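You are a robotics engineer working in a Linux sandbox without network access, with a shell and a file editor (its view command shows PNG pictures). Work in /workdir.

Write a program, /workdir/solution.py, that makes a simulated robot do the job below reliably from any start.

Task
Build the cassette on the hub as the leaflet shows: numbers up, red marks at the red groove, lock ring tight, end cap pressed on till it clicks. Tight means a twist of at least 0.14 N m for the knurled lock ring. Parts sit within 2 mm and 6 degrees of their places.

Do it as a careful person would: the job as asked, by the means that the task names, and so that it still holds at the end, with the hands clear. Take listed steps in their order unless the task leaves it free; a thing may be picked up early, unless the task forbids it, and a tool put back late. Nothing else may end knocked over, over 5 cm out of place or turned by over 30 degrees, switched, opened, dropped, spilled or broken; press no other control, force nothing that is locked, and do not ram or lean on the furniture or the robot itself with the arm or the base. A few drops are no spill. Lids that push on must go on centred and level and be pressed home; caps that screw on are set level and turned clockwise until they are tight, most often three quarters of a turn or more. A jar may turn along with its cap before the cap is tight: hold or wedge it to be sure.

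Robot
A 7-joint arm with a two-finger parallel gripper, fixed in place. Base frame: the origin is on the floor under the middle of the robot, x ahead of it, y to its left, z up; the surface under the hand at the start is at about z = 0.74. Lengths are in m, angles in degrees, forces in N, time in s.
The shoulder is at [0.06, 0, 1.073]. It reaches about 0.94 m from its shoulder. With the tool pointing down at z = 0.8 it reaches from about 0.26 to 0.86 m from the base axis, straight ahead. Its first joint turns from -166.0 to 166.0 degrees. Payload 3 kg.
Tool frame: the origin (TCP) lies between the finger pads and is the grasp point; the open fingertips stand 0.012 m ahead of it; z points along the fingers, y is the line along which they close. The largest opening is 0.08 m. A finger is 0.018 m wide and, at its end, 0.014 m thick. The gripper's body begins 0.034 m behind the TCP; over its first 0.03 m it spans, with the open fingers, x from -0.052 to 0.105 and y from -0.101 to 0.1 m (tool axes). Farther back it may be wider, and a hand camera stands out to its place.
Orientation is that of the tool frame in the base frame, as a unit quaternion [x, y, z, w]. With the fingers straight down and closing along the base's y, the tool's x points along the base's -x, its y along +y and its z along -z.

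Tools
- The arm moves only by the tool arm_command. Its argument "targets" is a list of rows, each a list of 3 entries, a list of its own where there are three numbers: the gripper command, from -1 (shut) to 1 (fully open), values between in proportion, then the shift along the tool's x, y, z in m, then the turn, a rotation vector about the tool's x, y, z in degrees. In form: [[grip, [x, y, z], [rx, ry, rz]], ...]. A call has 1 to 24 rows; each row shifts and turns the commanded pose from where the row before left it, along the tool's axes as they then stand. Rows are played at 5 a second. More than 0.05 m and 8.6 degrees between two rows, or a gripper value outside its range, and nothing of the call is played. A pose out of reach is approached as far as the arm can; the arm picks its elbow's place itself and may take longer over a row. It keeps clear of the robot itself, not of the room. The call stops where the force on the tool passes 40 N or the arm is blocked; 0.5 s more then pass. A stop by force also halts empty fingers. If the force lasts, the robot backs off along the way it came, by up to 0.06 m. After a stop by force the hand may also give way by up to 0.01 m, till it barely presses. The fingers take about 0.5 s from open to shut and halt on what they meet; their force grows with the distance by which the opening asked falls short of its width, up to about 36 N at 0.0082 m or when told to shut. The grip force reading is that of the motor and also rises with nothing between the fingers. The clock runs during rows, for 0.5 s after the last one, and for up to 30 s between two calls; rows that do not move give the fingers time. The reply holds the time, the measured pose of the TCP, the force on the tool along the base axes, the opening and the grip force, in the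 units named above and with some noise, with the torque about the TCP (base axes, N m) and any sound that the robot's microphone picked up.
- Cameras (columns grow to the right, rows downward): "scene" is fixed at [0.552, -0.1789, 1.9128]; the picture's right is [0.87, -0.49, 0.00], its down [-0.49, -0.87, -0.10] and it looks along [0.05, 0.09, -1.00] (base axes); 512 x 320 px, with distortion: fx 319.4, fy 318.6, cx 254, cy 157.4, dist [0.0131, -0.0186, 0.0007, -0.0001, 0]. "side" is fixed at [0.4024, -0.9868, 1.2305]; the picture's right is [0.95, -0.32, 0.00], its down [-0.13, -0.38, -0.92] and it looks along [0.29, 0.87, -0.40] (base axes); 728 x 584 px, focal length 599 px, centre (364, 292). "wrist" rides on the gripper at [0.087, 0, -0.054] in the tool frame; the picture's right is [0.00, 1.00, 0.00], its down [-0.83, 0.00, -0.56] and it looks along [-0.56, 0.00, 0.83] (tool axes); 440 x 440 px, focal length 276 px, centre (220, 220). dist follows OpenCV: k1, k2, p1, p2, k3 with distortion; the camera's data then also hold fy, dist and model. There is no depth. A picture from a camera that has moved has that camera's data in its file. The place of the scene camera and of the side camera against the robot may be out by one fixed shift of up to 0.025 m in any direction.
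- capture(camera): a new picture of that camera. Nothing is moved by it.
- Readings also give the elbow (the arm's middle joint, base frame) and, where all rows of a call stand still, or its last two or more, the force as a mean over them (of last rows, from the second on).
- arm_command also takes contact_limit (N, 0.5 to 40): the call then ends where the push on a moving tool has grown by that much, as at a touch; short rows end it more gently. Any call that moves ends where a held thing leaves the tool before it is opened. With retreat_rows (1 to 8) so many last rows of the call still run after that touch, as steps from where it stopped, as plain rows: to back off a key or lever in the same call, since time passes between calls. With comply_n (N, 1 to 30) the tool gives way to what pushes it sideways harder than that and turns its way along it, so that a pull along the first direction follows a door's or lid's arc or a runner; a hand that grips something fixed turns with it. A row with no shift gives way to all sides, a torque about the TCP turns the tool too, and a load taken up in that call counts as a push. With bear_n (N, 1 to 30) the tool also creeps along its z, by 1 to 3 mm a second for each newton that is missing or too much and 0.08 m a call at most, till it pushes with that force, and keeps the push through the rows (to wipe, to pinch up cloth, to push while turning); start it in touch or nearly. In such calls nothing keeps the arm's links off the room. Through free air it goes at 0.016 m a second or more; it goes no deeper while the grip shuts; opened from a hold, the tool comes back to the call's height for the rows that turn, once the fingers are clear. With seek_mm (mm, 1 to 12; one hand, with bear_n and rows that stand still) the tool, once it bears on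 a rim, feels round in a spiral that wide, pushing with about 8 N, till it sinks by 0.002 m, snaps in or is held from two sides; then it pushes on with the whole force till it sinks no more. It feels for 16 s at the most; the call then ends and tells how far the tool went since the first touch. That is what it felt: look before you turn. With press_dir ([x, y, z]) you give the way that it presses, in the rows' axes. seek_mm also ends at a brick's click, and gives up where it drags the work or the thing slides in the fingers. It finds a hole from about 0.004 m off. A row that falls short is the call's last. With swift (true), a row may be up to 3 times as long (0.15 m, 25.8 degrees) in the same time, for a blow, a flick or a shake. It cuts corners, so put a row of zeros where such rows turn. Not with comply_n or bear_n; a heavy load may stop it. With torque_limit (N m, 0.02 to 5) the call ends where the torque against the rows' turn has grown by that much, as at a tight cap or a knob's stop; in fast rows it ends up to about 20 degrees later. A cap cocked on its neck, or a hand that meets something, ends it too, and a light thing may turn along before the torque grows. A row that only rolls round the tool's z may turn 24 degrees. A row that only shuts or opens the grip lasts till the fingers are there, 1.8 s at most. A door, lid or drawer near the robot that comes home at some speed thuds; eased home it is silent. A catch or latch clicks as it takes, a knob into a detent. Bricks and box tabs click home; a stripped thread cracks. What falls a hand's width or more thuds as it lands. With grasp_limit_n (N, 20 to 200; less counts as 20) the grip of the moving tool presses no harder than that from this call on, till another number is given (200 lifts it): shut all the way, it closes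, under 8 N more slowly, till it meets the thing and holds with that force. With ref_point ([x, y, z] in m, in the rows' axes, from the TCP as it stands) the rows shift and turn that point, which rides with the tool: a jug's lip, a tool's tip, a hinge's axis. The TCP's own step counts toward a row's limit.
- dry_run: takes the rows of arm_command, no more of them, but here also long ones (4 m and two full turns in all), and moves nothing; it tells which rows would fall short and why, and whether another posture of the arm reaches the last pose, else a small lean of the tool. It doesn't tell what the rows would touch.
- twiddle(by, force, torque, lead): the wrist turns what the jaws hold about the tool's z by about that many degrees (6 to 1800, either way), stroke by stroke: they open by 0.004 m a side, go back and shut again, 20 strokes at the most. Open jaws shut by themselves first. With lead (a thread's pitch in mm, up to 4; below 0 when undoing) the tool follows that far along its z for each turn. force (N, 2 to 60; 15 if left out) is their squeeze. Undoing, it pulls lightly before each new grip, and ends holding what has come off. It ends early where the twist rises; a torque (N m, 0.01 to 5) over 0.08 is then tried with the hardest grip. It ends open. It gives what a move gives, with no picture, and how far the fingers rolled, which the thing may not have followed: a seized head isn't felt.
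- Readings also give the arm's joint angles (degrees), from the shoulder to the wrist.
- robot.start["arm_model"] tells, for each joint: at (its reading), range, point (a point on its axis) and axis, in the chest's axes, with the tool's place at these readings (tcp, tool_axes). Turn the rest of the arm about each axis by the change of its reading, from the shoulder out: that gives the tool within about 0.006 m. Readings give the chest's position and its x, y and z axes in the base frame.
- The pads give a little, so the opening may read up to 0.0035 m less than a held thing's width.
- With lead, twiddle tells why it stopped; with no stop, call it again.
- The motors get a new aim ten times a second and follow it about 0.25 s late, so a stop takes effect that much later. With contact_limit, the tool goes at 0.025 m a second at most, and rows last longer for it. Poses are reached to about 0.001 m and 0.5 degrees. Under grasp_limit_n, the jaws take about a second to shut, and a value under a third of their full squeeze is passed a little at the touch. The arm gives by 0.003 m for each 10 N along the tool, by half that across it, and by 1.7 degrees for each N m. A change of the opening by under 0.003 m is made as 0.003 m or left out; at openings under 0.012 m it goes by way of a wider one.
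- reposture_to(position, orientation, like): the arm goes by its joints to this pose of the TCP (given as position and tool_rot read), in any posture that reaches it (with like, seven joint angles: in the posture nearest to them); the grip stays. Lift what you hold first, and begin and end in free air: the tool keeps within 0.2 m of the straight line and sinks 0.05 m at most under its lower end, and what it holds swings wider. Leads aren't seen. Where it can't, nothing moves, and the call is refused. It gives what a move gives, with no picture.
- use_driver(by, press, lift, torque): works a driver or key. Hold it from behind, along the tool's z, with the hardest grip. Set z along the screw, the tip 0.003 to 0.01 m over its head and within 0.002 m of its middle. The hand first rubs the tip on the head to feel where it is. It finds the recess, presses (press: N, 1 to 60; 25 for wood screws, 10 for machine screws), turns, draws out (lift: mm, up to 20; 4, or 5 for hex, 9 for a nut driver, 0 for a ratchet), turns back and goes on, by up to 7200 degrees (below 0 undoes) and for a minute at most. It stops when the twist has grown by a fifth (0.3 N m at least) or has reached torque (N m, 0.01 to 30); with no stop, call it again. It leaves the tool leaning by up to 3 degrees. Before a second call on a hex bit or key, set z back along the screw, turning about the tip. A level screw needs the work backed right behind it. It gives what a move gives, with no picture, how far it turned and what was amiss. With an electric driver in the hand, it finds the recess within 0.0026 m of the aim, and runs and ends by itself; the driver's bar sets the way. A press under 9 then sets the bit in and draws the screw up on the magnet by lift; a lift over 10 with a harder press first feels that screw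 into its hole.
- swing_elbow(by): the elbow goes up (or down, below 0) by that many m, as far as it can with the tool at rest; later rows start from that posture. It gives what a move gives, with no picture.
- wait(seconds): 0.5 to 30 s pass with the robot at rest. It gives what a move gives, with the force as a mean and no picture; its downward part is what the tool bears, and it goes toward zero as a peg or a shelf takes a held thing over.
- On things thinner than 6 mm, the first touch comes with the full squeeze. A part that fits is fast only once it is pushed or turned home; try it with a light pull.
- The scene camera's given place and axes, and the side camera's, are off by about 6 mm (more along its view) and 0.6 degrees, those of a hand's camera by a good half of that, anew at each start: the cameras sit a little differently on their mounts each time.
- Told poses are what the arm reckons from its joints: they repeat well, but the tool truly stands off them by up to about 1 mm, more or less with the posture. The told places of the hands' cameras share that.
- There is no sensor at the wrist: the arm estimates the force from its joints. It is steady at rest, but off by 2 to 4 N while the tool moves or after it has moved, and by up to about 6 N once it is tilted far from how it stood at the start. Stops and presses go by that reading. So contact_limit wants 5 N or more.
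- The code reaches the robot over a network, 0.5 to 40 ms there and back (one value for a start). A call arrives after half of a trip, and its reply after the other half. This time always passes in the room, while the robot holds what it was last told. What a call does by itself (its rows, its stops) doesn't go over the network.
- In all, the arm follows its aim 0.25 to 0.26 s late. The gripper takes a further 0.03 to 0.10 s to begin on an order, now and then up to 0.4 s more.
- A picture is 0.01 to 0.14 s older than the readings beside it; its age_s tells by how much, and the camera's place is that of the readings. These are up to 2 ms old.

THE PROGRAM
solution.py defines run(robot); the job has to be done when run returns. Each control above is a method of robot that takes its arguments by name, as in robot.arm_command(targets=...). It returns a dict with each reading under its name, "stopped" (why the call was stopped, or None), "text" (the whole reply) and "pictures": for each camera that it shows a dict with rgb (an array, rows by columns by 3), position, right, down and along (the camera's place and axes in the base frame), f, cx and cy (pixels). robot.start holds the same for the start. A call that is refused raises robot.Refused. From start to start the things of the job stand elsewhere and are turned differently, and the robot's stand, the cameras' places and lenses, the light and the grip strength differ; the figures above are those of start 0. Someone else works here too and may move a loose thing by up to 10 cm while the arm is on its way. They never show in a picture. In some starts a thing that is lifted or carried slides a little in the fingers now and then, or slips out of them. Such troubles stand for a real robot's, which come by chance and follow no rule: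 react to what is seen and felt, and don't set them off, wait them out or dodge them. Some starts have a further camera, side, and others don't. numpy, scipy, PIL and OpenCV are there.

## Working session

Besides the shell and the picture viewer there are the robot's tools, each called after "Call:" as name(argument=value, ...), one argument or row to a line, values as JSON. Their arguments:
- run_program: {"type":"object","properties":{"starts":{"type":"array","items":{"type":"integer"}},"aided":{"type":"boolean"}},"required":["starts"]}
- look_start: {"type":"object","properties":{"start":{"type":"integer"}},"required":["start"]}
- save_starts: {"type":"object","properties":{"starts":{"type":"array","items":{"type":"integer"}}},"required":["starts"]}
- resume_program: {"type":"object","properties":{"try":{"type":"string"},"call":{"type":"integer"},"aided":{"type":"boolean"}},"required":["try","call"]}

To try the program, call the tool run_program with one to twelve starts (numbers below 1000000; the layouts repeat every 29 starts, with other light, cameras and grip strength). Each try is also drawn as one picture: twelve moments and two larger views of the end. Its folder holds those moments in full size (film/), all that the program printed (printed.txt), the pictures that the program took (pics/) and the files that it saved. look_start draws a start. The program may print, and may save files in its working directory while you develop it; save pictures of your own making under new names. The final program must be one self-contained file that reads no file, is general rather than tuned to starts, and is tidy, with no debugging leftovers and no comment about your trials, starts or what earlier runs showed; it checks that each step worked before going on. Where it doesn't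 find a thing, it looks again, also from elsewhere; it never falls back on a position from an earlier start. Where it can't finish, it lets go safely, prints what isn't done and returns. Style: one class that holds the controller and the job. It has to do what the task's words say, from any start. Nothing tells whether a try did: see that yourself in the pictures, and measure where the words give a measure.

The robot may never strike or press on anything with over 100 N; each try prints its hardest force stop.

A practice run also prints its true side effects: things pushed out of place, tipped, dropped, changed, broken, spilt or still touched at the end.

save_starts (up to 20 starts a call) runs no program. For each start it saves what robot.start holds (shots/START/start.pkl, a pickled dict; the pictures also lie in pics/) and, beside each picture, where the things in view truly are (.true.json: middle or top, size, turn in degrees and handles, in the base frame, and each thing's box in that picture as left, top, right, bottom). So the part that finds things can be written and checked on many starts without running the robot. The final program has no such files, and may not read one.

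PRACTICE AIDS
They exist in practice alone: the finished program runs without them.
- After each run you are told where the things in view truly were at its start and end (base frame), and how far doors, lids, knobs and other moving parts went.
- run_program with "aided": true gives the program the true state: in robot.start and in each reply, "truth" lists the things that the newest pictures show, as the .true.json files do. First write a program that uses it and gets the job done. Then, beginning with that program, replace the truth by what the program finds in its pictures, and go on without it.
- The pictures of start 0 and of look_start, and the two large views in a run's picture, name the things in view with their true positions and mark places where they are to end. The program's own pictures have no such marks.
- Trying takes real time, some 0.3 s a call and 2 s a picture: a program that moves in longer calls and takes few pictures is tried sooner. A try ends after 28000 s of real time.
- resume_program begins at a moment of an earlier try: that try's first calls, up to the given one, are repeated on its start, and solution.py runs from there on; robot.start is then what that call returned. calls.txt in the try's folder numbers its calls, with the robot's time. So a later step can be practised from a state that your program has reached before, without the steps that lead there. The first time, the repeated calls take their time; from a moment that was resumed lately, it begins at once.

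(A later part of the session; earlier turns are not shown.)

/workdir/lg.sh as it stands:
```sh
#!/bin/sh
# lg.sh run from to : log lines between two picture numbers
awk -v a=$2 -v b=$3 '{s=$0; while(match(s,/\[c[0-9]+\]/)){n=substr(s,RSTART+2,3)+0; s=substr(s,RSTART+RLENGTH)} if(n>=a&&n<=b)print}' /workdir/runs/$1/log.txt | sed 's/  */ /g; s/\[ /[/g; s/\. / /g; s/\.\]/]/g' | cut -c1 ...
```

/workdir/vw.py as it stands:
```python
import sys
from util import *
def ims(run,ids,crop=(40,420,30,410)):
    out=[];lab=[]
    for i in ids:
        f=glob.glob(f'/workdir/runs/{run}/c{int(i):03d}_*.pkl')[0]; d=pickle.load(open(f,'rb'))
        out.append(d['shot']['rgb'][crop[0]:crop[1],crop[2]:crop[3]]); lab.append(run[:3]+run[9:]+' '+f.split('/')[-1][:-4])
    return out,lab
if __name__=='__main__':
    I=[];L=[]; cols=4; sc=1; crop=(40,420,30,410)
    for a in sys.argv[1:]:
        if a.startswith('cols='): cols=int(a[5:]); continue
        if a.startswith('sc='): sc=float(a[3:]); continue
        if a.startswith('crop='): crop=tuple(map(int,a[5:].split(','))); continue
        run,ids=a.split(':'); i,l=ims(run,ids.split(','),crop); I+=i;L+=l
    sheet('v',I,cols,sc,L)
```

Call:
run_program(
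  starts=[101,103,105],
  aided=true,
)

```text
start 101: the program ran to its end; ended at 1521 s after 1099 calls; force stops 14, the hardest at 40 N; side effects: none; picture: runs/043_start101/film.png
truly, at the start (base frame, m): spoke guard middle [0.757, 0.201, 0.765], turned -102.0 degrees; gold shim middle [0.642, 0.143, 0.765], turned -102.0 degrees; thirty-two tooth sprocket middle [0.721, -0.376, 0.765], turned -115.0 degrees; black spacer middle [0.481, 0.035, 0.765], turned -102.0 degrees; twenty-nine tooth sprocket middle [0.732, 0.038, 0.765], turned -52.0 degrees; black spacer middle [0.497, 0.108, 0.765], turned -102.0 degrees; twenty-six tooth sprocket middle [0.763, -0.526, 0.765], turned -60.0 degrees; black spacer middle [0.488, -0.352, 0.765], turned -80.0 degrees; twenty-three tooth sprocket middle [0.587, 0.053, 0.765], turned -127.0 degrees; black spacer middle [0.501, -0.426, 0.765], turned -80.0 degrees; twenty tooth sprocket middle [0.639, -0.573, 0.765], turned -20.0 degrees; black spacer middle [0.515, -0.499, 0.765], turned -80.0 degrees; eighteen tooth sprocket middle [0.621, 0.261, 0.765], turned -72.0 degrees; black spacer middle [0.528, -0.573, 0.765], turned -80.0 degrees; sixteen tooth sprocket middle [0.58, -0.354, 0.765], turned -135.0 degrees; black spacer middle [0.527, 0.25, 0.765], turned -102.0 degrees
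truly, at the end (base frame, m): spoke guard middle [0.757, 0.201, 0.765], turned -102.0 degrees; gold shim middle [0.43, 0.259, 0.741], turned 46.0 degrees; thirty-two tooth sprocket middle [0.721, -0.376, 0.765], turned -115.0 degrees; black spacer middle [0.481, 0.035, 0.765], turned -102.0 degrees; twenty-nine tooth sprocket middle [0.732, 0.038, 0.765], turned -52.0 degrees; black spacer middle [0.497, 0.108, 0.765], turned -102.0 degrees; twenty-six tooth sprocket middle [0.763, -0.526, 0.765], turned -60.0 degrees; black spacer middle [0.488, -0.352, 0.765], turned -80.0 degrees; twenty-three tooth sprocket middle [0.587, 0.053, 0.765], turned -127.0 degrees; black spacer middle [0.309, -0.466, 0.741], turned 48.0 degrees; twenty tooth sprocket middle [0.639, -0.573, 0.765], turned -20.0 degrees; black spacer middle [0.515, -0.499, 0.765], turned -80.0 degrees; eighteen tooth sprocket middle [0.373, 0.1, 0.741], turned 171.0 degrees; black spacer middle [0.528, -0.573, 0.765], turned -80.0 degrees; sixteen tooth sprocket middle [0.58, -0.354, 0.765], turned -135.0 degrees; black spacer middle [0.527, 0.25, 0.765], turned -102.0 degrees

start 103: the program ran to its end; ended at 1524 s after 1114 calls; force stops 8, the hardest at 40 N; side effects: none; picture: runs/043_start103/film.png
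truly, at the start (base frame, m): spoke guard middle [0.635, 0.277, 0.765], turned -107.0 degrees; gold shim middle [0.516, 0.229, 0.765], turned -107.0 degrees; thirty-two tooth sprocket middle [0.687, -0.268, 0.765], turned -121.0 degrees; black spacer middle [0.346, 0.134, 0.765], turned -107.0 degrees; twenty-nine tooth sprocket middle [0.597, 0.116, 0.765], turned -57.0 degrees; black spacer middle [0.368, 0.206, 0.765], turned -107.0 degrees; twenty-six tooth sprocket middle [0.714, -0.422, 0.765], turned -66.0 degrees; black spacer middle [0.457, -0.222, 0.765], turned -86.0 degrees; twenty-three tooth sprocket middle [0.454, 0.144, 0.765], turned -132.0 degrees; black spacer middle [0.463, -0.297, 0.765], turned -86.0 degrees; twenty tooth sprocket middle [0.586, -0.457, 0.765], turned -26.0 degrees; black spacer middle [0.469, -0.371, 0.765], turned -86.0 degrees; eighteen tooth sprocket middle [0.505, 0.348, 0.765], turned -77.0 degrees; black spacer middle [0.475, -0.446, 0.765], turned -86.0 degrees; sixteen tooth sprocket middle [0.548, -0.233, 0.765], turned -141.0 degrees; black spacer middle [0.41, 0.344, 0.765], turned -107.0 degrees
truly, at the end (base frame, m): spoke guard middle [0.638, 0.276, 0.765], turned -107.0 degrees; gold shim middle [0.366, 0.226, 0.763], turned -133.0 degrees; thirty-two tooth sprocket middle [0.687, -0.268, 0.765], turned -121.0 degrees; black spacer middle [0.351, 0.136, 0.765], turned -123.0 degrees; twenty-nine tooth sprocket middle [0.599, 0.116, 0.765], turned -57.0 degrees; black spacer middle [0.372, 0.205, 0.765], turned -105.0 degrees; twenty-six tooth sprocket middle [0.714, -0.422, 0.765], turned -66.0 degrees; black spacer middle [0.397, -0.209, 0.743], turned -127.0 degrees; twenty-three tooth sprocket middle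 [0.441, 0.142, 0.766], turned -134.0 degrees; black spacer middle [0.372, -0.398, 0.741], turned -94.0 degrees; twenty tooth sprocket middle [0.586, -0.457, 0.765], turned -26.0 degrees; black spacer middle [0.469, -0.371, 0.765], turned -86.0 degrees; eighteen tooth sprocket middle [0.367, 0.118, 0.765], turned -160.0 degrees; black spacer middle [0.475, -0.446, 0.765], turned -86.0 degrees; sixteen tooth sprocket middle [0.548, -0.233, 0.765], turned -141.0 degrees; black spacer middle [0.414, 0.346, 0.765], turned -107.0 degrees

start 105: the program ran to its end; ended at 1452 s after 1081 calls; force stops 13, the hardest at 40 N; side effects: none; picture: runs/043_start105/film.png
truly, at the start (base frame, m): spoke guard middle [0.598, 0.344, 0.765], turned -70.0 degrees; gold shim middle [0.532, 0.234, 0.765], turned -70.0 degrees; thirty-two tooth sprocket middle [0.72, -0.29, 0.765], turned -124.0 degrees; black spacer middle [0.454, 0.056, 0.765], turned -70.0 degrees; twenty-nine tooth sprocket middle [0.665, 0.193, 0.765], turned -20.0 degrees; black spacer middle [0.428, 0.127, 0.765], turned -70.0 degrees; twenty-six tooth sprocket middle [0.738, -0.445, 0.765], turned -69.0 degrees; black spacer middle [0.494, -0.229, 0.765], turned -89.0 degrees; twenty-three tooth sprocket middle [0.534, 0.129, 0.765], turned -95.0 degrees; black spacer middle [0.496, -0.304, 0.765], turned -89.0 degrees; twenty tooth sprocket middle [0.608, -0.471, 0.765], turned -29.0 degrees; black spacer middle [0.497, -0.379, 0.765], turned -89.0 degrees; eighteen tooth sprocket middle [0.452, 0.323, 0.765], turned -40.0 degrees; black spacer middle [0.498, -0.454, 0.765], turned -89.0 degrees; sixteen tooth sprocket middle [0.584, -0.246, 0.765], turned -144.0 degrees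; black spacer middle [0.378, 0.263, 0.765], turned -70.0 degrees
truly, at the end (base frame, m): spoke guard middle [0.599, 0.345, 0.765], turned -70.0 degrees; gold shim middle [0.341, 0.228, 0.747], turned 56.0 degrees; thirty-two tooth sprocket middle [0.72, -0.29, 0.765], turned -124.0 degrees; black spacer middle [0.455, 0.056, 0.765], turned -70.0 degrees; twenty-nine tooth sprocket middle [0.666, 0.193, 0.765], turned -20.0 degrees; black spacer middle [0.42, 0.125, 0.764], turned -107.0 degrees; twenty-six tooth sprocket middle [0.738, -0.445, 0.765], turned -69.0 degrees; black spacer middle [0.371, -0.401, 0.741], turned -169.0 degrees; twenty-three tooth sprocket middle [0.535, 0.129, 0.765], turned -95.0 degrees; black spacer middle [0.496, -0.304, 0.765], turned -89.0 degrees; twenty tooth sprocket middle [0.608, -0.471, 0.765], turned -29.0 degrees; black spacer middle [0.497, -0.379, 0.765], turned -89.0 degrees; eighteen tooth sprocket middle [0.366, 0.129, 0.748], turned -8.0 degrees; black spacer middle [0.498, -0.454, 0.765], turned -89.0 degrees; sixteen tooth sprocket middle [0.584, -0.246, 0.765], turned -144.0 degrees; black spacer middle [0.379, 0.265, 0.765], turned -66.0 degrees
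```

```bash
cd /workdir; for s in 101 103 105; do echo == $s; grep -E "RESULT|FLIP|not found|truth|take failed" runs/043_start$s/log.txt | sed 's/  */ /g; s/\[c[0-9]*\] //g; s/ sprocket//; s/RESULT//' | cut -c1-200; done
```

```text
== 101
 truth []
 truth []
 truth []
 FLIP [370. 30. 785.] cost 1.9 part at [371. 29. 781.] 91.73350543096107
 truth []
 truth []
 truth []
 spacer pitch 1 press 0.0 low -2.1 Fz 4.1 op 41.6 -> 41.6 True [-0. -0.2 0.1] [ 0. -0.2 0. ]
 spacer pitch 30 press 0.0 low -2.7 Fz -0.4 op 40.9 -> 40.9 True [-0.2 0.9 -0.4] [ 0.1 0.2 -0. ]
 spacer pitch 30 press 2.5 low -2.6 Fz 9.4 op 41.2 -> 41.2 True [-0.8 0.6 0.4] [ 0. 0.7 -0. ]
 spacer pitch 43 press 2.5 low -3.8 Fz 2.8 op 41.0 -> 41.0 True [-0.2 0.6 0.2] [ 0.1 3.1 -0. ]
 spacer pitch 12 press 2.5 low -2.4 Fz 6.0 op 41.4 -> 41.4 True [-0.4 0.6 -0.1] [-0. -0.3 -0. ]
 spacer pitch 60 press 2.5 low 5.0 Fz 10.0 op 34.4 -> 34.4 False 
 spacer pitch 1 press 2.5 low -2.1 Fz 8.4 op 41.2 -> 41.2 True [0.1 0.6 0. ] [-0. -0.2 -0. ]
 12T pitch 1 press 0.0 low -2.9 Fz 4.7 op 50.3 -> 50.3 True [ 0.2 -0.7 0.2] [-0.1 -0.3 0. ]
 12T pitch 1 press 2.5 low -3.0 Fz 11.8 op 50.3 -> 50.3 True [ 0.5 -0.3 -0.1] [-0. 0.1 0.1]
 12T pitch 30 press 0.0 low -2.5 Fz 5.3 op 50.5 -> 50.3 True [0.7 1.3 0.1] [-0.2 -0.3 -2.5]
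 12T pitch 30 press 2.5 low -2.6 Fz 13.0 op 50.3 -> 50.3 True [ 0.8 2.3 -0.2] [-0.2 -0.1 -4.5]
 12T pitch 43 press 2.5 low -2.5 Fz 13.6 op 45.4 -> 45.4 True [10.2 -9.2 0. ] [-0.4 1.9 -2.6]
 12T pitch 12 press 2.5 low -2.8 Fz 11.9 op 50.9 -> 50.9 True [-0.6 0.1 0.3] [ 0.2 0.1 -0.3]
 12T pitch 60 press 2.5 low 5.5 Fz 14.2 op 32.9 -> 32.9 False 
 12T pitch 1 press 2.5 low -3.2 Fz 11.0 op 50.9 -> 50.9 True [-0.5 -0. -0.2] [ 0.1 -0. 0. ]
 14T pitch 1 press 0.0 low -0.0 Fz -0.3 op 58.9 -> 58.3 True [ 0.7 -1.4 1. ] [0.3 0. 4.6]
 14T pitch 1 press 2.5 low -0.7 Fz 12.4 op 68.8 -> 58.1 True [ 0.1 -0.7 -0.4] [ 0.5 -0.2 6.4]
 14T pitch 30 press 0.0 low -0.1 Fz -0.3 op 41.0 -> 41.0 False 
 14T pitch 30 press 2.5 low -0.1 Fz 6.8 op 41.0 -> 41.0 False 
 14T pitch 43 press 2.5 low -0.0 Fz 6.8 op 46.9 -> 41.0 False 
 14T pitch 12 press 2.5 low -0.5 Fz 5.7 op 57.4 -> 57.4 False 
 14T pitch 60 press 2.5 low 5.9 Fz 6.7 op 41.0 -> 41.0 False 
 14T pitch 1 press 2.5 low -0.9 Fz 12.2 op 58.1 -> 58.1 True [ 1.9 1.9 -0.4] [ 0.1 -0.2 3.3]
 18T pitch 1 press 0.0 low -1.0 Fz 4.9 op 74.9 -> 74.9 True [ 0.4 0.2 -0. ] [ 0.1 -0. 0.1]
 18T pitch 1 press 2.5 low -1.0 Fz 12.1 op 74.9 -> 74.9 True [0.5 0.5 0. ] [-0. -0. 0.1]
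 18T pitch 30 press 0.0 low -0.4 Fz 5.4 op 73.3 -> 73.3 True [0.9 1.9 0.3] [-0. -0.1 -3. ]
 18T pitch 30 press 2.5 low -0.6 Fz 7.4 op 73.7 -> 73.7 True [-0.4 0.2 0.1] [-0.2 -0. -0.1]
 18T pitch 43 press 2.5 low -0.4 Fz 13.4 op 57.6 -> 57.0 False 
 18T pitch 12 press 2.5 low -0.6 Fz 4.3 op 73.3 -> 73.3 True [-0.8 1.6 -0. ] [0.1 0. 3.1]
 18T pitch 60 press 2.5 low 7.2 Fz 11.7 op 57.0 -> 57.0 False 
 18T pitch 1 press 2.5 low -1.0 Fz 0.3 op 74.9 -> 73.5 True [ 0.7 -2.4 -0.1] [0.2 0.1 4.4]
 gold shim pitch 1 press 0.0 low -1.9 Fz 2.2 op 41.6 -> 41.6 True [-0.1 0.3 -0.1] [ 0.2 -0.2 0. ]
 gold shim pitch 1 press 2.5 low -2.4 Fz 8.8 op 41.6 -> 41.6 True [-0.1 -0.4 -0.6] [-0.1 0.1 0. ]
 gold shim pitch 30 press 0.0 low -1.9 Fz 1.3 op 34.6 -> 34.6 False 
 gold shim pitch 30 press 2.5 low -1.7 Fz 9.3 op 34.4 -> 34.6 False 
 gold shim pitch 43 press 2.5 low -2.5 Fz 9.4 op 40.3 -> 34.8 False 
 gold shim pitch 12 press 2.5 low -2.2 Fz 10.5 op 41.2 -> 41.2 True [-3.7 -0.7 0.3] [-0.7 -0.1 0. ]
 gold shim pitch 60 press 2.5 low 5.3 Fz 8.6 op 35.3 -> 35.3 False 
 gold shim pitch 1 press 2.5 low -1.7 Fz 5.7 op 41.4 -> 41.4 True [ 0.1 -0.4 0.2] [ 0.1 0.1 -0. ]
== 103
 FLIP [370. -60. 799.] cost 1.5 part at [370. -50. 795.] 119.48098986638328
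 truth []
 truth []
 truth []
 FLIP [370. 30. 785.] cost 6.7 part at [370. 30. 782.] 92.16265655565924
 truth []
 truth []
 truth []
 spacer pitch 1 press 0.0 low -1.9 Fz 2.8 op 41.4 -> 41.4 True [-0.2 -0.4 0.3] [-0.1 -0.2 -0. ]
 spacer pitch 1 press 2.5 low -2.2 Fz 7.8 op 41.4 -> 41.4 True [-0.1 -1. 0. ] [-0. -0.3 -0. ]
 spacer pitch 30 press 0.0 low -2.9 Fz 0.7 op 40.7 -> 40.7 True [ 0.1 -0.5 -0.3] [-0.3 -0.6 -0. ]
 spacer pitch 30 press 2.5 low -3.2 Fz 5.3 op 40.7 -> 40.7 True [ 0.7 -0.3 -0.6] [ 0.1 0.8 -0. ]
 spacer pitch 43 press 2.5 low -3.6 Fz 6.7 op 41.1 -> 41.1 True [-0.1 -1. -0.4] [-0.1 0.2 0. ]
 spacer pitch 12 press 2.5 low -2.3 Fz 9.0 op 41.4 -> 41.4 True [-0.2 0.9 -0.1] [ 0.1 -0.3 0. ]
 spacer pitch 60 press 2.5 low 4.9 Fz 7.9 op 34.4 -> 34.4 False 
 spacer pitch 1 press 2.5 low -2.2 Fz 8.5 op 41.4 -> 41.4 True [-0.5 -0.3 0. ] [-0.1 -0.2 -0. ]
 12T pitch 1 press 0.0 low -3.3 Fz 5.2 op 50.3 -> 50.3 True [ 0.3 0.2 -0.1] [ 0.2 0.1 -0. ]
 12T pitch 1 press 2.5 low -3.2 Fz 10.6 op 60.7 -> 50.3 True [-0.5 -0. -0.1] [ 0.2 0.4 -0.5]
 12T pitch 30 press 0.0 low -3.1 Fz 4.3 op 50.3 -> 50.3 True [ 0.1 -1. -0.2] [ 0. -0.4 0.2]
 12T pitch 30 press 2.5 low -3.0 Fz 10.9 op 50.3 -> 50.3 True [-0.1 -1. 0.2] [ 0.2 -0.3 -0.2]
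 12T pitch 43 press 2.5 low -3.0 Fz 12.4 op 53.6 -> 50.3 True [-0.6 -0.6 -0.2] [-0.1 -0.4 -0. ]
 12T pitch 12 press 2.5 low -3.2 Fz 13.3 op 50.0 -> 50.0 True [-0.4 -0.6 0.2] [-0.1 0.2 -0.2]
 12T pitch 60 press 2.5 low 4.7 Fz 11.3 op 32.9 -> 32.9 False 
 12T pitch 1 press 2.5 low -3.3 Fz 14.1 op 51.1 -> 51.1 True [-0.2 -0.2 -0.3] [ 0.2 0.5 -0.1]
 14T pitch 1 press 0.0 low -0.9 Fz 6.7 op 65.9 -> 40.7 False 
 14T pitch 1 press 2.5 low 2.8 Fz 10.0 op 40.7 -> 41.1 False 
 14T pitch 30 press 0.0 low 6.8 Fz 2.2 op 41.4 -> 41.4 False 
 14T pitch 30 press 2.5 low 3.3 Fz 9.0 op 41.8 -> 41.4 False 
 14T pitch 43 press 2.5 low -3.5 Fz 4.1 op 58.5 -> 58.5 True [-0.9 -0.1 0.6] [-0.1 0.7 0.3]
 14T pitch 12 press 2.5 low 2.9 Fz 8.6 op 41.1 -> 41.1 False 
 14T pitch 60 press 2.5 low 7.1 Fz 14.9 op 41.1 -> 41.1 False 
 14T pitch 1 press 2.5 low -0.8 Fz 14.5 op 58.1 -> 58.1 True [-0.6 -2.4 -1.9] [-1.1 0.4 -5. ]
 18T pitch 1 press 0.0 low -4.0 Fz 2.6 op 75.1 -> 75.1 True [-0.2 0.5 -0.2] [-0.9 -0.1 0.2]
 18T pitch 1 press 2.5 low -5.9 Fz 5.2 op 74.7 -> 57.0 False 
 18T pitch 30 press 0.0 low 0.3 Fz 4.6 op 73.6 -> 73.6 True [-1.2 0.6 0.1] [0.1 0.2 1.8]
 18T pitch 30 press 2.5 low -1.7 Fz 10.4 op 73.6 -> 73.6 True [-1.8 0.6 0.2] [-0.2 0.3 3. ]
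 18T pitch 43 press 2.5 low -4.0 Fz 3.0 op 73.6 -> 73.6 True [-2.1 -0.5 0.3] [-0.7 0.4 -3.5]
 18T pitch 12 press 2.5 low -4.7 Fz 2.7 op 76.2 -> 76.2 True [-0.5 0.2 0.3] [-0. 0.6 0.1]
 18T pitch 60 press 2.5 low 1.8 Fz 15.2 op 56.6 -> 56.6 False 
 18T pitch 1 press 2.5 low -6.1 Fz 1.7 op 74.7 -> 74.7 True [-0.8 -0. 0.2] [-0.1 0.3 0. ]
 gold shim pitch 1 press 0.0 low -0.3 Fz 2.2 op 34.4 -> 34.4 False 
 gold shim pitch 1 press 2.5 low 3.5 Fz 9.8 op 35.2 -> 35.2 False 
 gold shim pitch 30 press 0.0 low -2.0 Fz 3.8 op 35.2 -> 35.2 False 
 gold shim pitch 30 press 2.5 low -4.7 Fz 1.7 op 41.8 -> 41.8 True [0.6 0.4 0.9] [ 0.5 0.3 -0. ]
 gold shim pitch 43 press 2.5 low -4.4 Fz 3.4 op 41.4 -> 41.4 True [-3.6 -0.5 1.1] [-0.1 -0.1 0. ]
 gold shim pitch 12 press 2.5 low 2.3 Fz 8.2 op 34.8 -> 34.8 False 
 gold shim pitch 60 press 2.5 low -3.9 Fz 3.4 op 41.1 -> 41.1 True [0. 0.7 1.7] [ 0. -1.4 0. ]
 gold shim pitch 1 press 2.5 low 5.4 Fz 11.7 op 35.2 -> 35.2 False 
== 105
 truth []
 truth []
 truth []
 FLIP [370. 30. 785.] cost 3.3 part at [370. 30. 781.] 92.6922399075929
 truth []
 truth []
 truth []
 spacer pitch 1 press 0.0 low -2.2 Fz 2.4 op 41.3 -> 41.3 True [ 0. 0.8 -0.1] [ 0.1 -0.1 0. ]
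 spacer pitch 1 press 2.5 low -2.4 Fz 10.4 op 44.1 -> 41.3 True [ 0.9 0.6 -0.2] [-0.1 -0.2 -0. ]
 spacer pitch 30 press 0.0 low -2.4 Fz 0.4 op 41.0 -> 41.0 True [ 0.4 0.2 -0.6] [ 0.1 -0.7 0. ]
 spacer pitch 30 press 2.5 low -2.6 Fz 8.1 op 41.0 -> 41.0 True [-0.3 0.2 -0.3] [ 0.1 -0.6 0. ]
 spacer pitch 43 press 2.5 low -3.7 Fz 2.4 op 41.0 -> 41.0 True [ 0.7 0.8 -0.6] [ 0. 2.3 -0. ]
 spacer pitch 12 press 2.5 low -2.3 Fz 7.9 op 41.0 -> 41.0 True [-0.6 0.2 -0.2] [ 0. -0. 0.]
 spacer pitch 60 press 2.5 low 4.5 Fz 7.7 op 33.9 -> 33.9 False 
 spacer pitch 1 press 2.5 low -2.1 Fz 7.3 op 41.3 -> 41.3 True [0.1 0.8 0.1] [ 0. -0.1 0. ]
 12T pitch 1 press 0.0 low -3.2 Fz 5.7 op 50.3 -> 50.3 True [0.2 1. 0.1] [ 0.4 -0.7 0. ]
 12T pitch 1 press 2.5 low -3.1 Fz 10.7 op 50.3 -> 50.3 True [ 0.2 1. -0.1] [-0.2 -0.5 -0. ]
 12T pitch 30 press 0.0 low -3.2 Fz 4.5 op 50.3 -> 50.3 True [ 0. -0.5 -0.5] [-0.3 -0. 0. ]
 12T pitch 30 press 2.5 low -3.0 Fz 10.0 op 50.3 -> 50.3 True [ 0.2 -0.5 0. ] [-0.2 0.2 0.1]
 12T pitch 43 press 2.5 low -2.7 Fz 6.2 op 50.3 -> 50.3 True [ 0.4 -0.7 0.1] [-0. 0.1 -0.2]
 12T pitch 12 press 2.5 low -2.7 Fz 11.7 op 49.9 -> 49.9 True [-0.3 -0.7 0.2] [-0.1 -0.2 0.2]
 12T pitch 60 press 2.5 low 4.3 Fz 9.9 op 33.9 -> 33.9 False 
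 12T pitch 1 press 2.5 low -3.0 Fz 5.2 op 50.7 -> 50.7 True [-0.5 -0.7 0. ] [-0.3 -0.3 0.1]
 14T pitch 1 press 0.0 low -0.8 Fz 7.4 op 58.1 -> 58.1 True [-0.3 1.4 -0.2] [ 0.2 -0. 1.3]
 14T pitch 1 press 2.5 low -0.7 Fz 11.3 op 58.1 -> 58.1 True [-0.6 0.8 0.2] [0.6 0.1 0.6]
 14T pitch 30 press 0.0 low -0.3 Fz -0.8 op 58.1 -> 58.1 True [-0. 1.1 0.5] [ 0. -0. 0.]
 14T pitch 30 press 2.5 low -0.3 Fz 9.3 op 57.3 -> 57.3 True [0.6 0.3 0.1] [ 0. -0.4 -0.1]
 14T pitch 43 press 2.5 low -0.3 Fz 17.6 op 57.7 -> 57.7 True [ 0.1 -1. 0.6] [-0.4 -0.5 0.2]
 14T pitch 12 press 2.5 low -0.4 Fz 4.8 op 56.2 -> 56.2 True [-2.3 -0.7 -0.1] [ 1.1 -0. -5.1]
 14T pitch 60 press 2.5 low 5.6 Fz 6.9 op 41.0 -> 41.0 False 
 14T pitch 1 press 2.5 low -0.6 Fz 6.8 op 58.9 -> 58.9 True [ 0.2 -0.5 0.1] [ 0.2 0.1 -0.2]
 18T pitch 1 press 0.0 low -1.2 Fz 0.0 op 76.0 -> 76.0 True [-0. 0.3 -0.1] [-0.1 0.1 -0.2]
 18T pitch 1 press 2.5 low -3.7 Fz -0.8 op 76.0 -> 76.0 True [-0.4 0.2 -0.2] [ 0.3 -0. 0.5]
 18T pitch 30 press 0.0 low 9.5 Fz 5.4 op 69.8 -> 56.9 False 
 18T pitch 30 press 2.5 low 9.2 Fz 7.6 op 56.6 -> 56.6 False 
 18T pitch 43 press 2.5 low 9.2 Fz 7.9 op 56.6 -> 56.6 False 
 18T pitch 12 press 2.5 low 8.0 Fz 5.3 op 56.6 -> 56.6 False 
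 18T pitch 60 press 2.5 low 8.8 Fz 9.7 op 56.6 -> 56.6 False 
 18T pitch 1 press 2.5 low -3.0 Fz 0.1 op 74.5 -> 74.5 True [-0.6 0.6 0.2] [ 0. 0.6 -0.5]
 gold shim pitch 1 press 0.0 low -3.8 Fz -0.6 op 41.3 -> 41.3 True [ 0.4 -0.3 0.3] [-0.6 -0.3 -0. ]
 gold shim pitch 30 press 0.0 low 3.9 Fz 1.2 op 34.7 -> 34.7 False 
 gold shim pitch 30 press 2.5 low 4.5 Fz 13.3 op 35.5 -> 35.5 False 
 gold shim pitch 43 press 2.5 low -2.7 Fz 5.8 op 40.6 -> 40.2 True [0.9 0.4 0.3] [ 0.1 1. -0. ]
 gold shim pitch 12 press 2.5 low 10.5 Fz -0.8 op 35.1 -> 35.1 False 
 gold shim pitch 60 press 2.5 low -3.8 Fz -1.3 op 35.1 -> 35.1 False 
 gold shim pitch 1 press 2.5 low 5.0 Fz 8.4 op 35.1 -> 35.1 False 
```

```bash
cd /workdir; ./lg.sh 043_start103 8 32 150; ls runs/043_start103/*.pkl | head -34 | tail -26 | sed 's/.*\///' | tr '\n' ' '; ls runs/043_start101/*.pkl | head -34 | tail -26 | sed 's/.*\///'| tr '\n' ' ';  ls runs/043_start105/*.pkl | head -34 | tail -26 | sed 's/.*\///'| tr '\n' ' '
```

```text
 [c005] [c006] [c007] [c008]hub [600.35 -49.89 889.97] groove 179.7 red 0.63 [0.82, 0.78, 0.79, 0.76]
 stock [('spo', 636, 276, 0.94), ('23T', 454, 143, 0.83), ('29T', 596, 115, 0.8), ('32T', 687, -268, 0.77), ('14T', 437, 258, 0.76), ('26T', 713, -420
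* lock ring
 [c009] hunches [(511, -86, 761, 0.87)]
 [c010] [c011] INSPECT [511 -86 761] -> [511.9 -85.7 754.2] lean 0 sc 0.85 True
 grip lock ring cost 2.66 depth 6.0 room 3 17.6 yaw -165 pitch 57
 [c012] [c013] hover [512.7 -85.4 754.1] d [0.9 0.4 -0 ] [0.1 -0 -0.5] lean 0.0 sc 0.87 0.89
 down [0.7 0.1 0.3] F [2.3, -0.4, -1.1]
 op 37.0 26.9
 [c014] held [-0.3 -0.1 0.5] [-0 -7.4 -0 ] sc [0.87 0.87] op 37.0
 FLIP [370 -60 799] cost 1.5 part at [370 -50 795] 119.48098986638328
 [c015] [c016] [c017] truth []
 [c018] truth []
 [c019] truth []
* end cap
 [c020] hunches [(434, -55, 760, 0.89)]
 [c021] [c022] INSPECT [434 -55 760] -> [433.5 -54.5 761.1] lean 1 sc 0.90 True
 grip end cap cost 0.16 depth 13.7 room 37 89.4 yaw 150 pitch 15
 [c023] [c024] hover [433.1 -54 760.7] d [-0.3 0.5 -0.3] [0.4 -0.4 0.6] lean 0.0 sc 0.91 0.90
 down [-0 0.1 -0 ] F [-0.8, 0.0, 1.8]
 op 18.9 26.6
 [c025] held [0.7 0.1 -0.2] [0 1.9 -0 ] sc [0.9 0.9] op 18.9
 FLIP [370 30 785] cost 6.7 part at [370 30 782] 92.16265655565924
 no posture
 [c026] truth []
 [c027] truth []
 [c028] truth []
* spacer 156.1
 grip spacer cost 1.58 depth 13.0 room 20 13.6 yaw -140 pitch 30
 [c029] [c030] hover [463.2 -296.1 766.6] d [0.5 -0 0.8] [-0.4 -0 0.2] lean 0.0 sc 0.86 0.89
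 down [-0.2 -0.1 0.5] F [0.2, -1.2, -0.4]
 op 41.8 21.8
 [c031] held [-0.3 -0.4 1 ] [0 0.4 -0 ] sc [0.92 0.92] op 41.8
 STOP stopped in row 7: the force on the tool changed by as much as was asked; th [369 -401.1 755.7] [0.5, -0.7, -0.1]
 [c032] hunches [(371, -398, 743, 0.84)]
c008_00_view.pkl c009_00_search.pkl c010_00_inspect.pkl c011_00_inspect.pkl c012_00_home_in.pkl c013_00_home_in.pkl c014_00_take.pkl c015_00_flip.pkl c016_00_flip.pkl c017_00_views.pkl c018_00_views.pkl c019_00_views.pkl c020_00_search.pkl c021_00_inspect.pkl c022_00_inspect.pkl c023_00_home_in.pkl c024_00_home_in.pkl c025_00_take.pkl c026_00_views.pkl c027_00_views.pkl c028_00_views.pkl c029_00_home_in.pkl c030_00_home_in.pkl c031_00_take.pkl c032_00_search.pkl c033_00_inspect.pkl c008_00_view.pkl c009_00_search.pkl c010_00_inspect.pkl c011_00_inspect.pkl c012_00_drag.pkl c013_00_drag.pkl c014_00_views.pkl c015_00_views.pkl c016_00_views.pkl c017_00_search.pkl c018_00_inspect.pkl c019_00_inspect.pkl c020_00_home_in.pkl c021_00_home_in.pkl c022_00_take.pkl c023_00_views.pkl c024_00_views.pkl c025_00_views.pkl c026_00_home_in.pkl c027_00_home_in.pkl c028_00_take.pkl c029_00_search.pkl c030_00_inspect.pkl c031_00_inspect.pkl c032_00_home_in.pkl c033_00_home_in.pkl c008_00_view.pkl c009_00_search.pkl c010_00_inspect.pkl c011_00_inspect.pkl c012_00_drag.pkl c013_00_drag.pkl c014_00_views.pkl c015_00_views.pkl c016_00_views.pkl c017_00_search.pkl c018_00_inspect.pkl c019_00_inspect.pkl c020_00_home_in.pkl c021_00_home_in.pkl c022_00_take.pkl c023_00_views.pkl c024_00_views.pkl c025_00_views.pkl c026_00_home_in.pkl c027_00_home_in.pkl c028_00_take.pkl c029_00_search.pkl c030_00_inspect.pkl c031_00_inspect.pkl c032_00_home_in.pkl c033_00_home_in.pkl 
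```

```bash
cd /workdir; python3 vw.py 043_start103:14,15,16,17,18,19,25,26,27,28 043_start101:22,23,24,25 043_start105:24,25 cols=4 sc=1; grep -A8 "end cap cost" runs/043_start10[135]/log.txt | cut -c1-170
```

```text
runs/043_start101/log.txt:  grip end cap cost 0.16 depth 13.7 room 34 81.0 yaw 120 pitch 15
runs/043_start101/log.txt-      [c020]      [c021]    hover [494.  -93.1 761.1] d [ 0.4 -0.3  0.9] [ 0.8 -1.3  1.2] lean 0.0 sc 0.92 0.92
runs/043_start101/log.txt-    down [-0.2  0.3  0.5] F [0.8, 0.6, 0.2]
runs/043_start101/log.txt-    op 19.0 32.8
runs/043_start101/log.txt-      [c022]    held [ 1.3  0.2 -0.6] [ 0.1  1.9 -0. ] sc [0.96 0.94] op 19.0
runs/043_start101/log.txt-    FLIP [370.  30. 785.] cost 1.9 part at [371.  29. 781.] 91.73350543096107
runs/043_start101/log.txt-    no posture
runs/043_start101/log.txt-      [c023]  truth []
runs/043_start101/log.txt-      [c024]  truth []
--
runs/043_start103/log.txt:  grip end cap cost 0.16 depth 13.7 room 37 89.4 yaw 150 pitch 15
runs/043_start103/log.txt-      [c023]      [c024]    hover [433.1 -54.  760.7] d [-0.3  0.5 -0.3] [ 0.4 -0.4  0.6] lean 0.0 sc 0.91 0.90
runs/043_start103/log.txt-    down [-0.   0.1 -0. ] F [-0.8, 0.0, 1.8]
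runs/043_start103/log.txt-    op 18.9 26.6
runs/043_start103/log.txt-      [c025]    held [ 0.7  0.1 -0.2] [ 0.   1.9 -0. ] sc [0.9 0.9] op 18.9
runs/043_start103/log.txt-    FLIP [370.  30. 785.] cost 6.7 part at [370.  30. 782.] 92.16265655565924
runs/043_start103/log.txt-    no posture
runs/043_start103/log.txt-      [c026]  truth []
runs/043_start103/log.txt-      [c027]  truth []
--
runs/043_start105/log.txt:  grip end cap cost 0.37 depth 13.7 room 27 77.1 yaw 149 pitch 15
runs/043_start105/log.txt-      [c020]      [c021]    hover [368.3 -68.1 760.5] d [-0.2  0.1 -0.3] [-0.1 -0.4  0.3] lean 0.0 sc 0.90 0.87
runs/043_start105/log.txt-    down [-0.6 -0.3  0.4] F [0.6, -0.8, 0.3]
runs/043_start105/log.txt-    op 19.1 38.2
runs/043_start105/log.txt-      [c022]    held [ 0.9 -0.2  0.7] [-0.   2.7  0. ] sc [0.89 0.89] op 19.1
runs/043_start105/log.txt-    FLIP [370.  30. 785.] cost 3.3 part at [370.  30. 781.] 92.6922399075929
runs/043_start105/log.txt-    no posture
runs/043_start105/log.txt-      [c023]  truth []
runs/043_start105/log.txt-      [c024]  truth []
```

View /workdir/tmp/v.png

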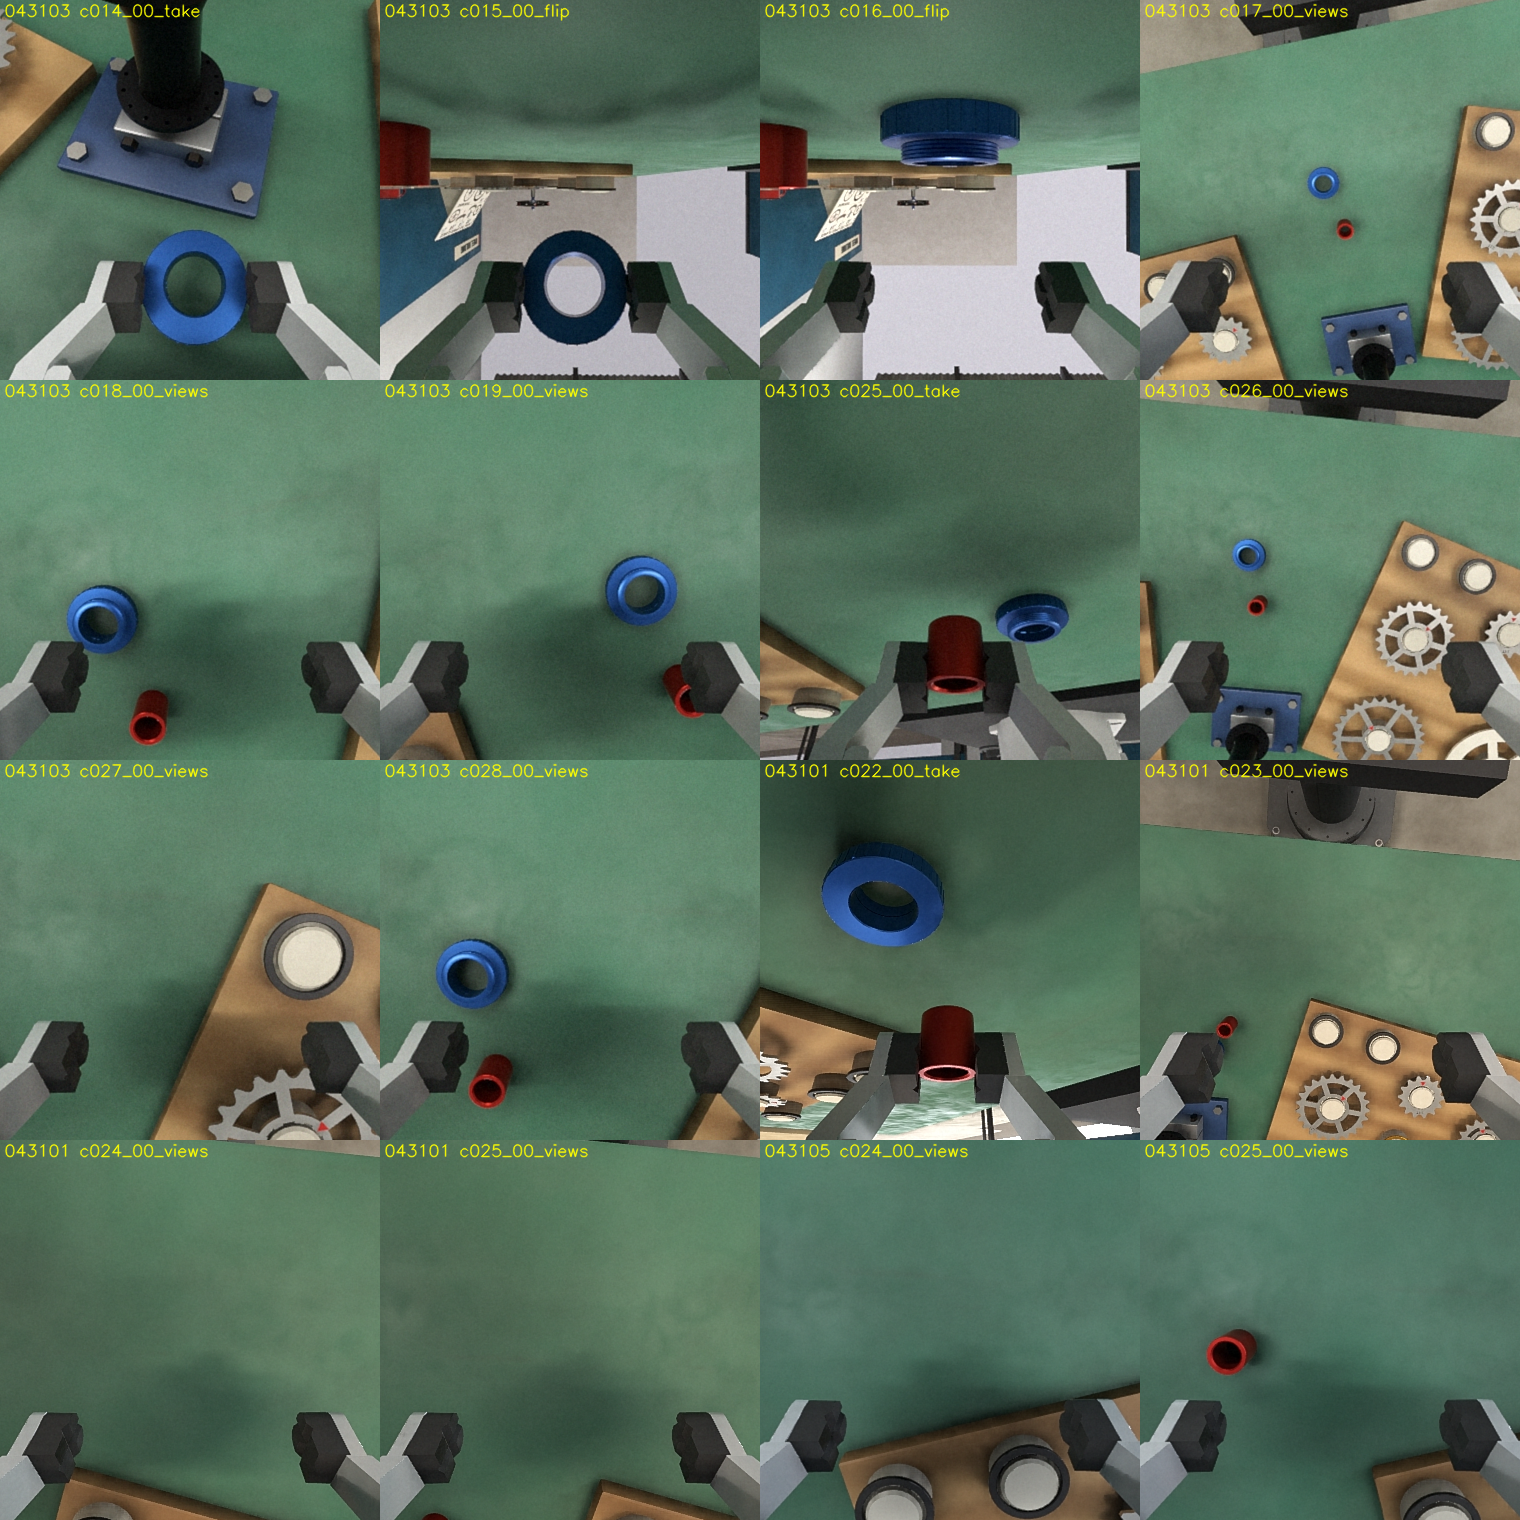

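```bash
cd /workdir; ./lg.sh 035_start27 195 222 130; python3 vw.py 035_start27:197,198,200,201,213,214,215,216 036_start108:126,127,128,129  cols=4 sc=1
```

```text
 [c194] [c195] hover [532.8 -127.8 753.2] d [-0.2 0.2 0.3] [0.4 0.1 0.1] lean 0.0 sc 0.80 0.75
 down [0.1 -0.2 0.5] F [1.8, 0.0, 0.8]
 op 38.6 19.3
 [c196] held [-0.3 -0.5 0.7] [-0.4 0.9 0 ] sc [0.79 0.81] op 38.6
 INJECT lock ring [642 -104 976] [9.9 -9.5]
 LOST lock ring [671 -132 976]
 [c197] [c198] INSPECT [650 -101 904] -> [652.5 -100.3 892.5] lean 27 sc 0.44 False
 [c199] hunches [(696, -206, 752, 0.6)]
 [c200] [c201] INSPECT [696 -206 752] -> [696.7 -201.1 758.4] lean 36 sc 0.80 True
 grip lock ring cost 4.97 #138/24 room 4 17.1 yaw -103 pitch 42
 [c202] [c203] hover [696.4 -200.7 758.4] d [-0.2 0.3 0.1] [-0.1 0 -0.3] lean 33.4 sc 0.87 0.86
 down [0.2 0.7 2.6] F [-0.9, 0.5, 6.8]
 down [0.1 0.1 2.5] F [-0.3, 0.6, 3.9]
 op 38.7 17.8
 [c204] held [0.1 -0.7 0.6] [-0 -0.4 -0 ] sc [0.87 0.87] op 38.7
 [c205] held [0.1 -0 -0.1] [-0.1 -0.3 -0 ] sc [0.84 0.84] op 38.7
 axis [0.1 -0 ]
 ring at [-0.3 -0.1 15.9] [-1.2, -0.8, 4.5]
 tw [-0.7 -0.3 11.6] 360.0
 tw [-0.4 -0.1 10.7] 360.0
 tw [-0.1 0.3 9.5] 360.0
 tw [-0.1 0.3 9.3] 360.0
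 tw [0.2 0.1 8.4] 360.0
 STOP the twist at the wrist rose to the torque asked for [650.4 -101.4 903.9] [-0.7, 0.5, 1.2]
 tw [0.1 -0.7 9 ] 312.0
 STOP the twist at the wrist rose to the torque asked for [650.3 -100.4 904.6] [1.2, 0.1, 0.7]
 tw [-0 0.3 9.7] 12.0
 [c206] seat [0.2 0.1 -0.5] [-0 -0.2 0 ] sc 0.73 True
* end cap 1234.3
 [c207] hunches [(478, -44, 761, 0.9)]
 [c208] [c209] INSPECT [478 -44 761] -> [477.6 -43.2 760.5] lean 1 sc 0.91 True
 grip end cap cost 0.25 #23/24 room 26 34.0 yaw -14 pitch 0
 [c210] [c211] hover [478.7 -43.6 759.5] d [1.1 -0.4 -0.9] [-0.2 -0.2 -0.1] lean 0.0 sc 0.89 0.89
 down [0.6 0.1 0.5] F [0.5, 0.1, 0.3]
 op 19.5 21.4
 [c212] held [0.3 0.1 0.4] [-0 -0.3 -0 ] sc [0.89 0.9 ] op 19.5
 INJECT end cap [616 -87 984] [-1.5 2.3]
 HEARD thud, thud, thud
 LOST end cap [611 -80 984]
 [c213] [c214] INSPECT [650 -101 910] -> [648.1 -99.2 908.1] lean 16 sc 0.55 False
 [c215] hunches []
 [c216] hunches []
 [c217] hunches []
 [c218] [c219] [c220] stock []
 hunches []
 hunches []
 hunches []
```

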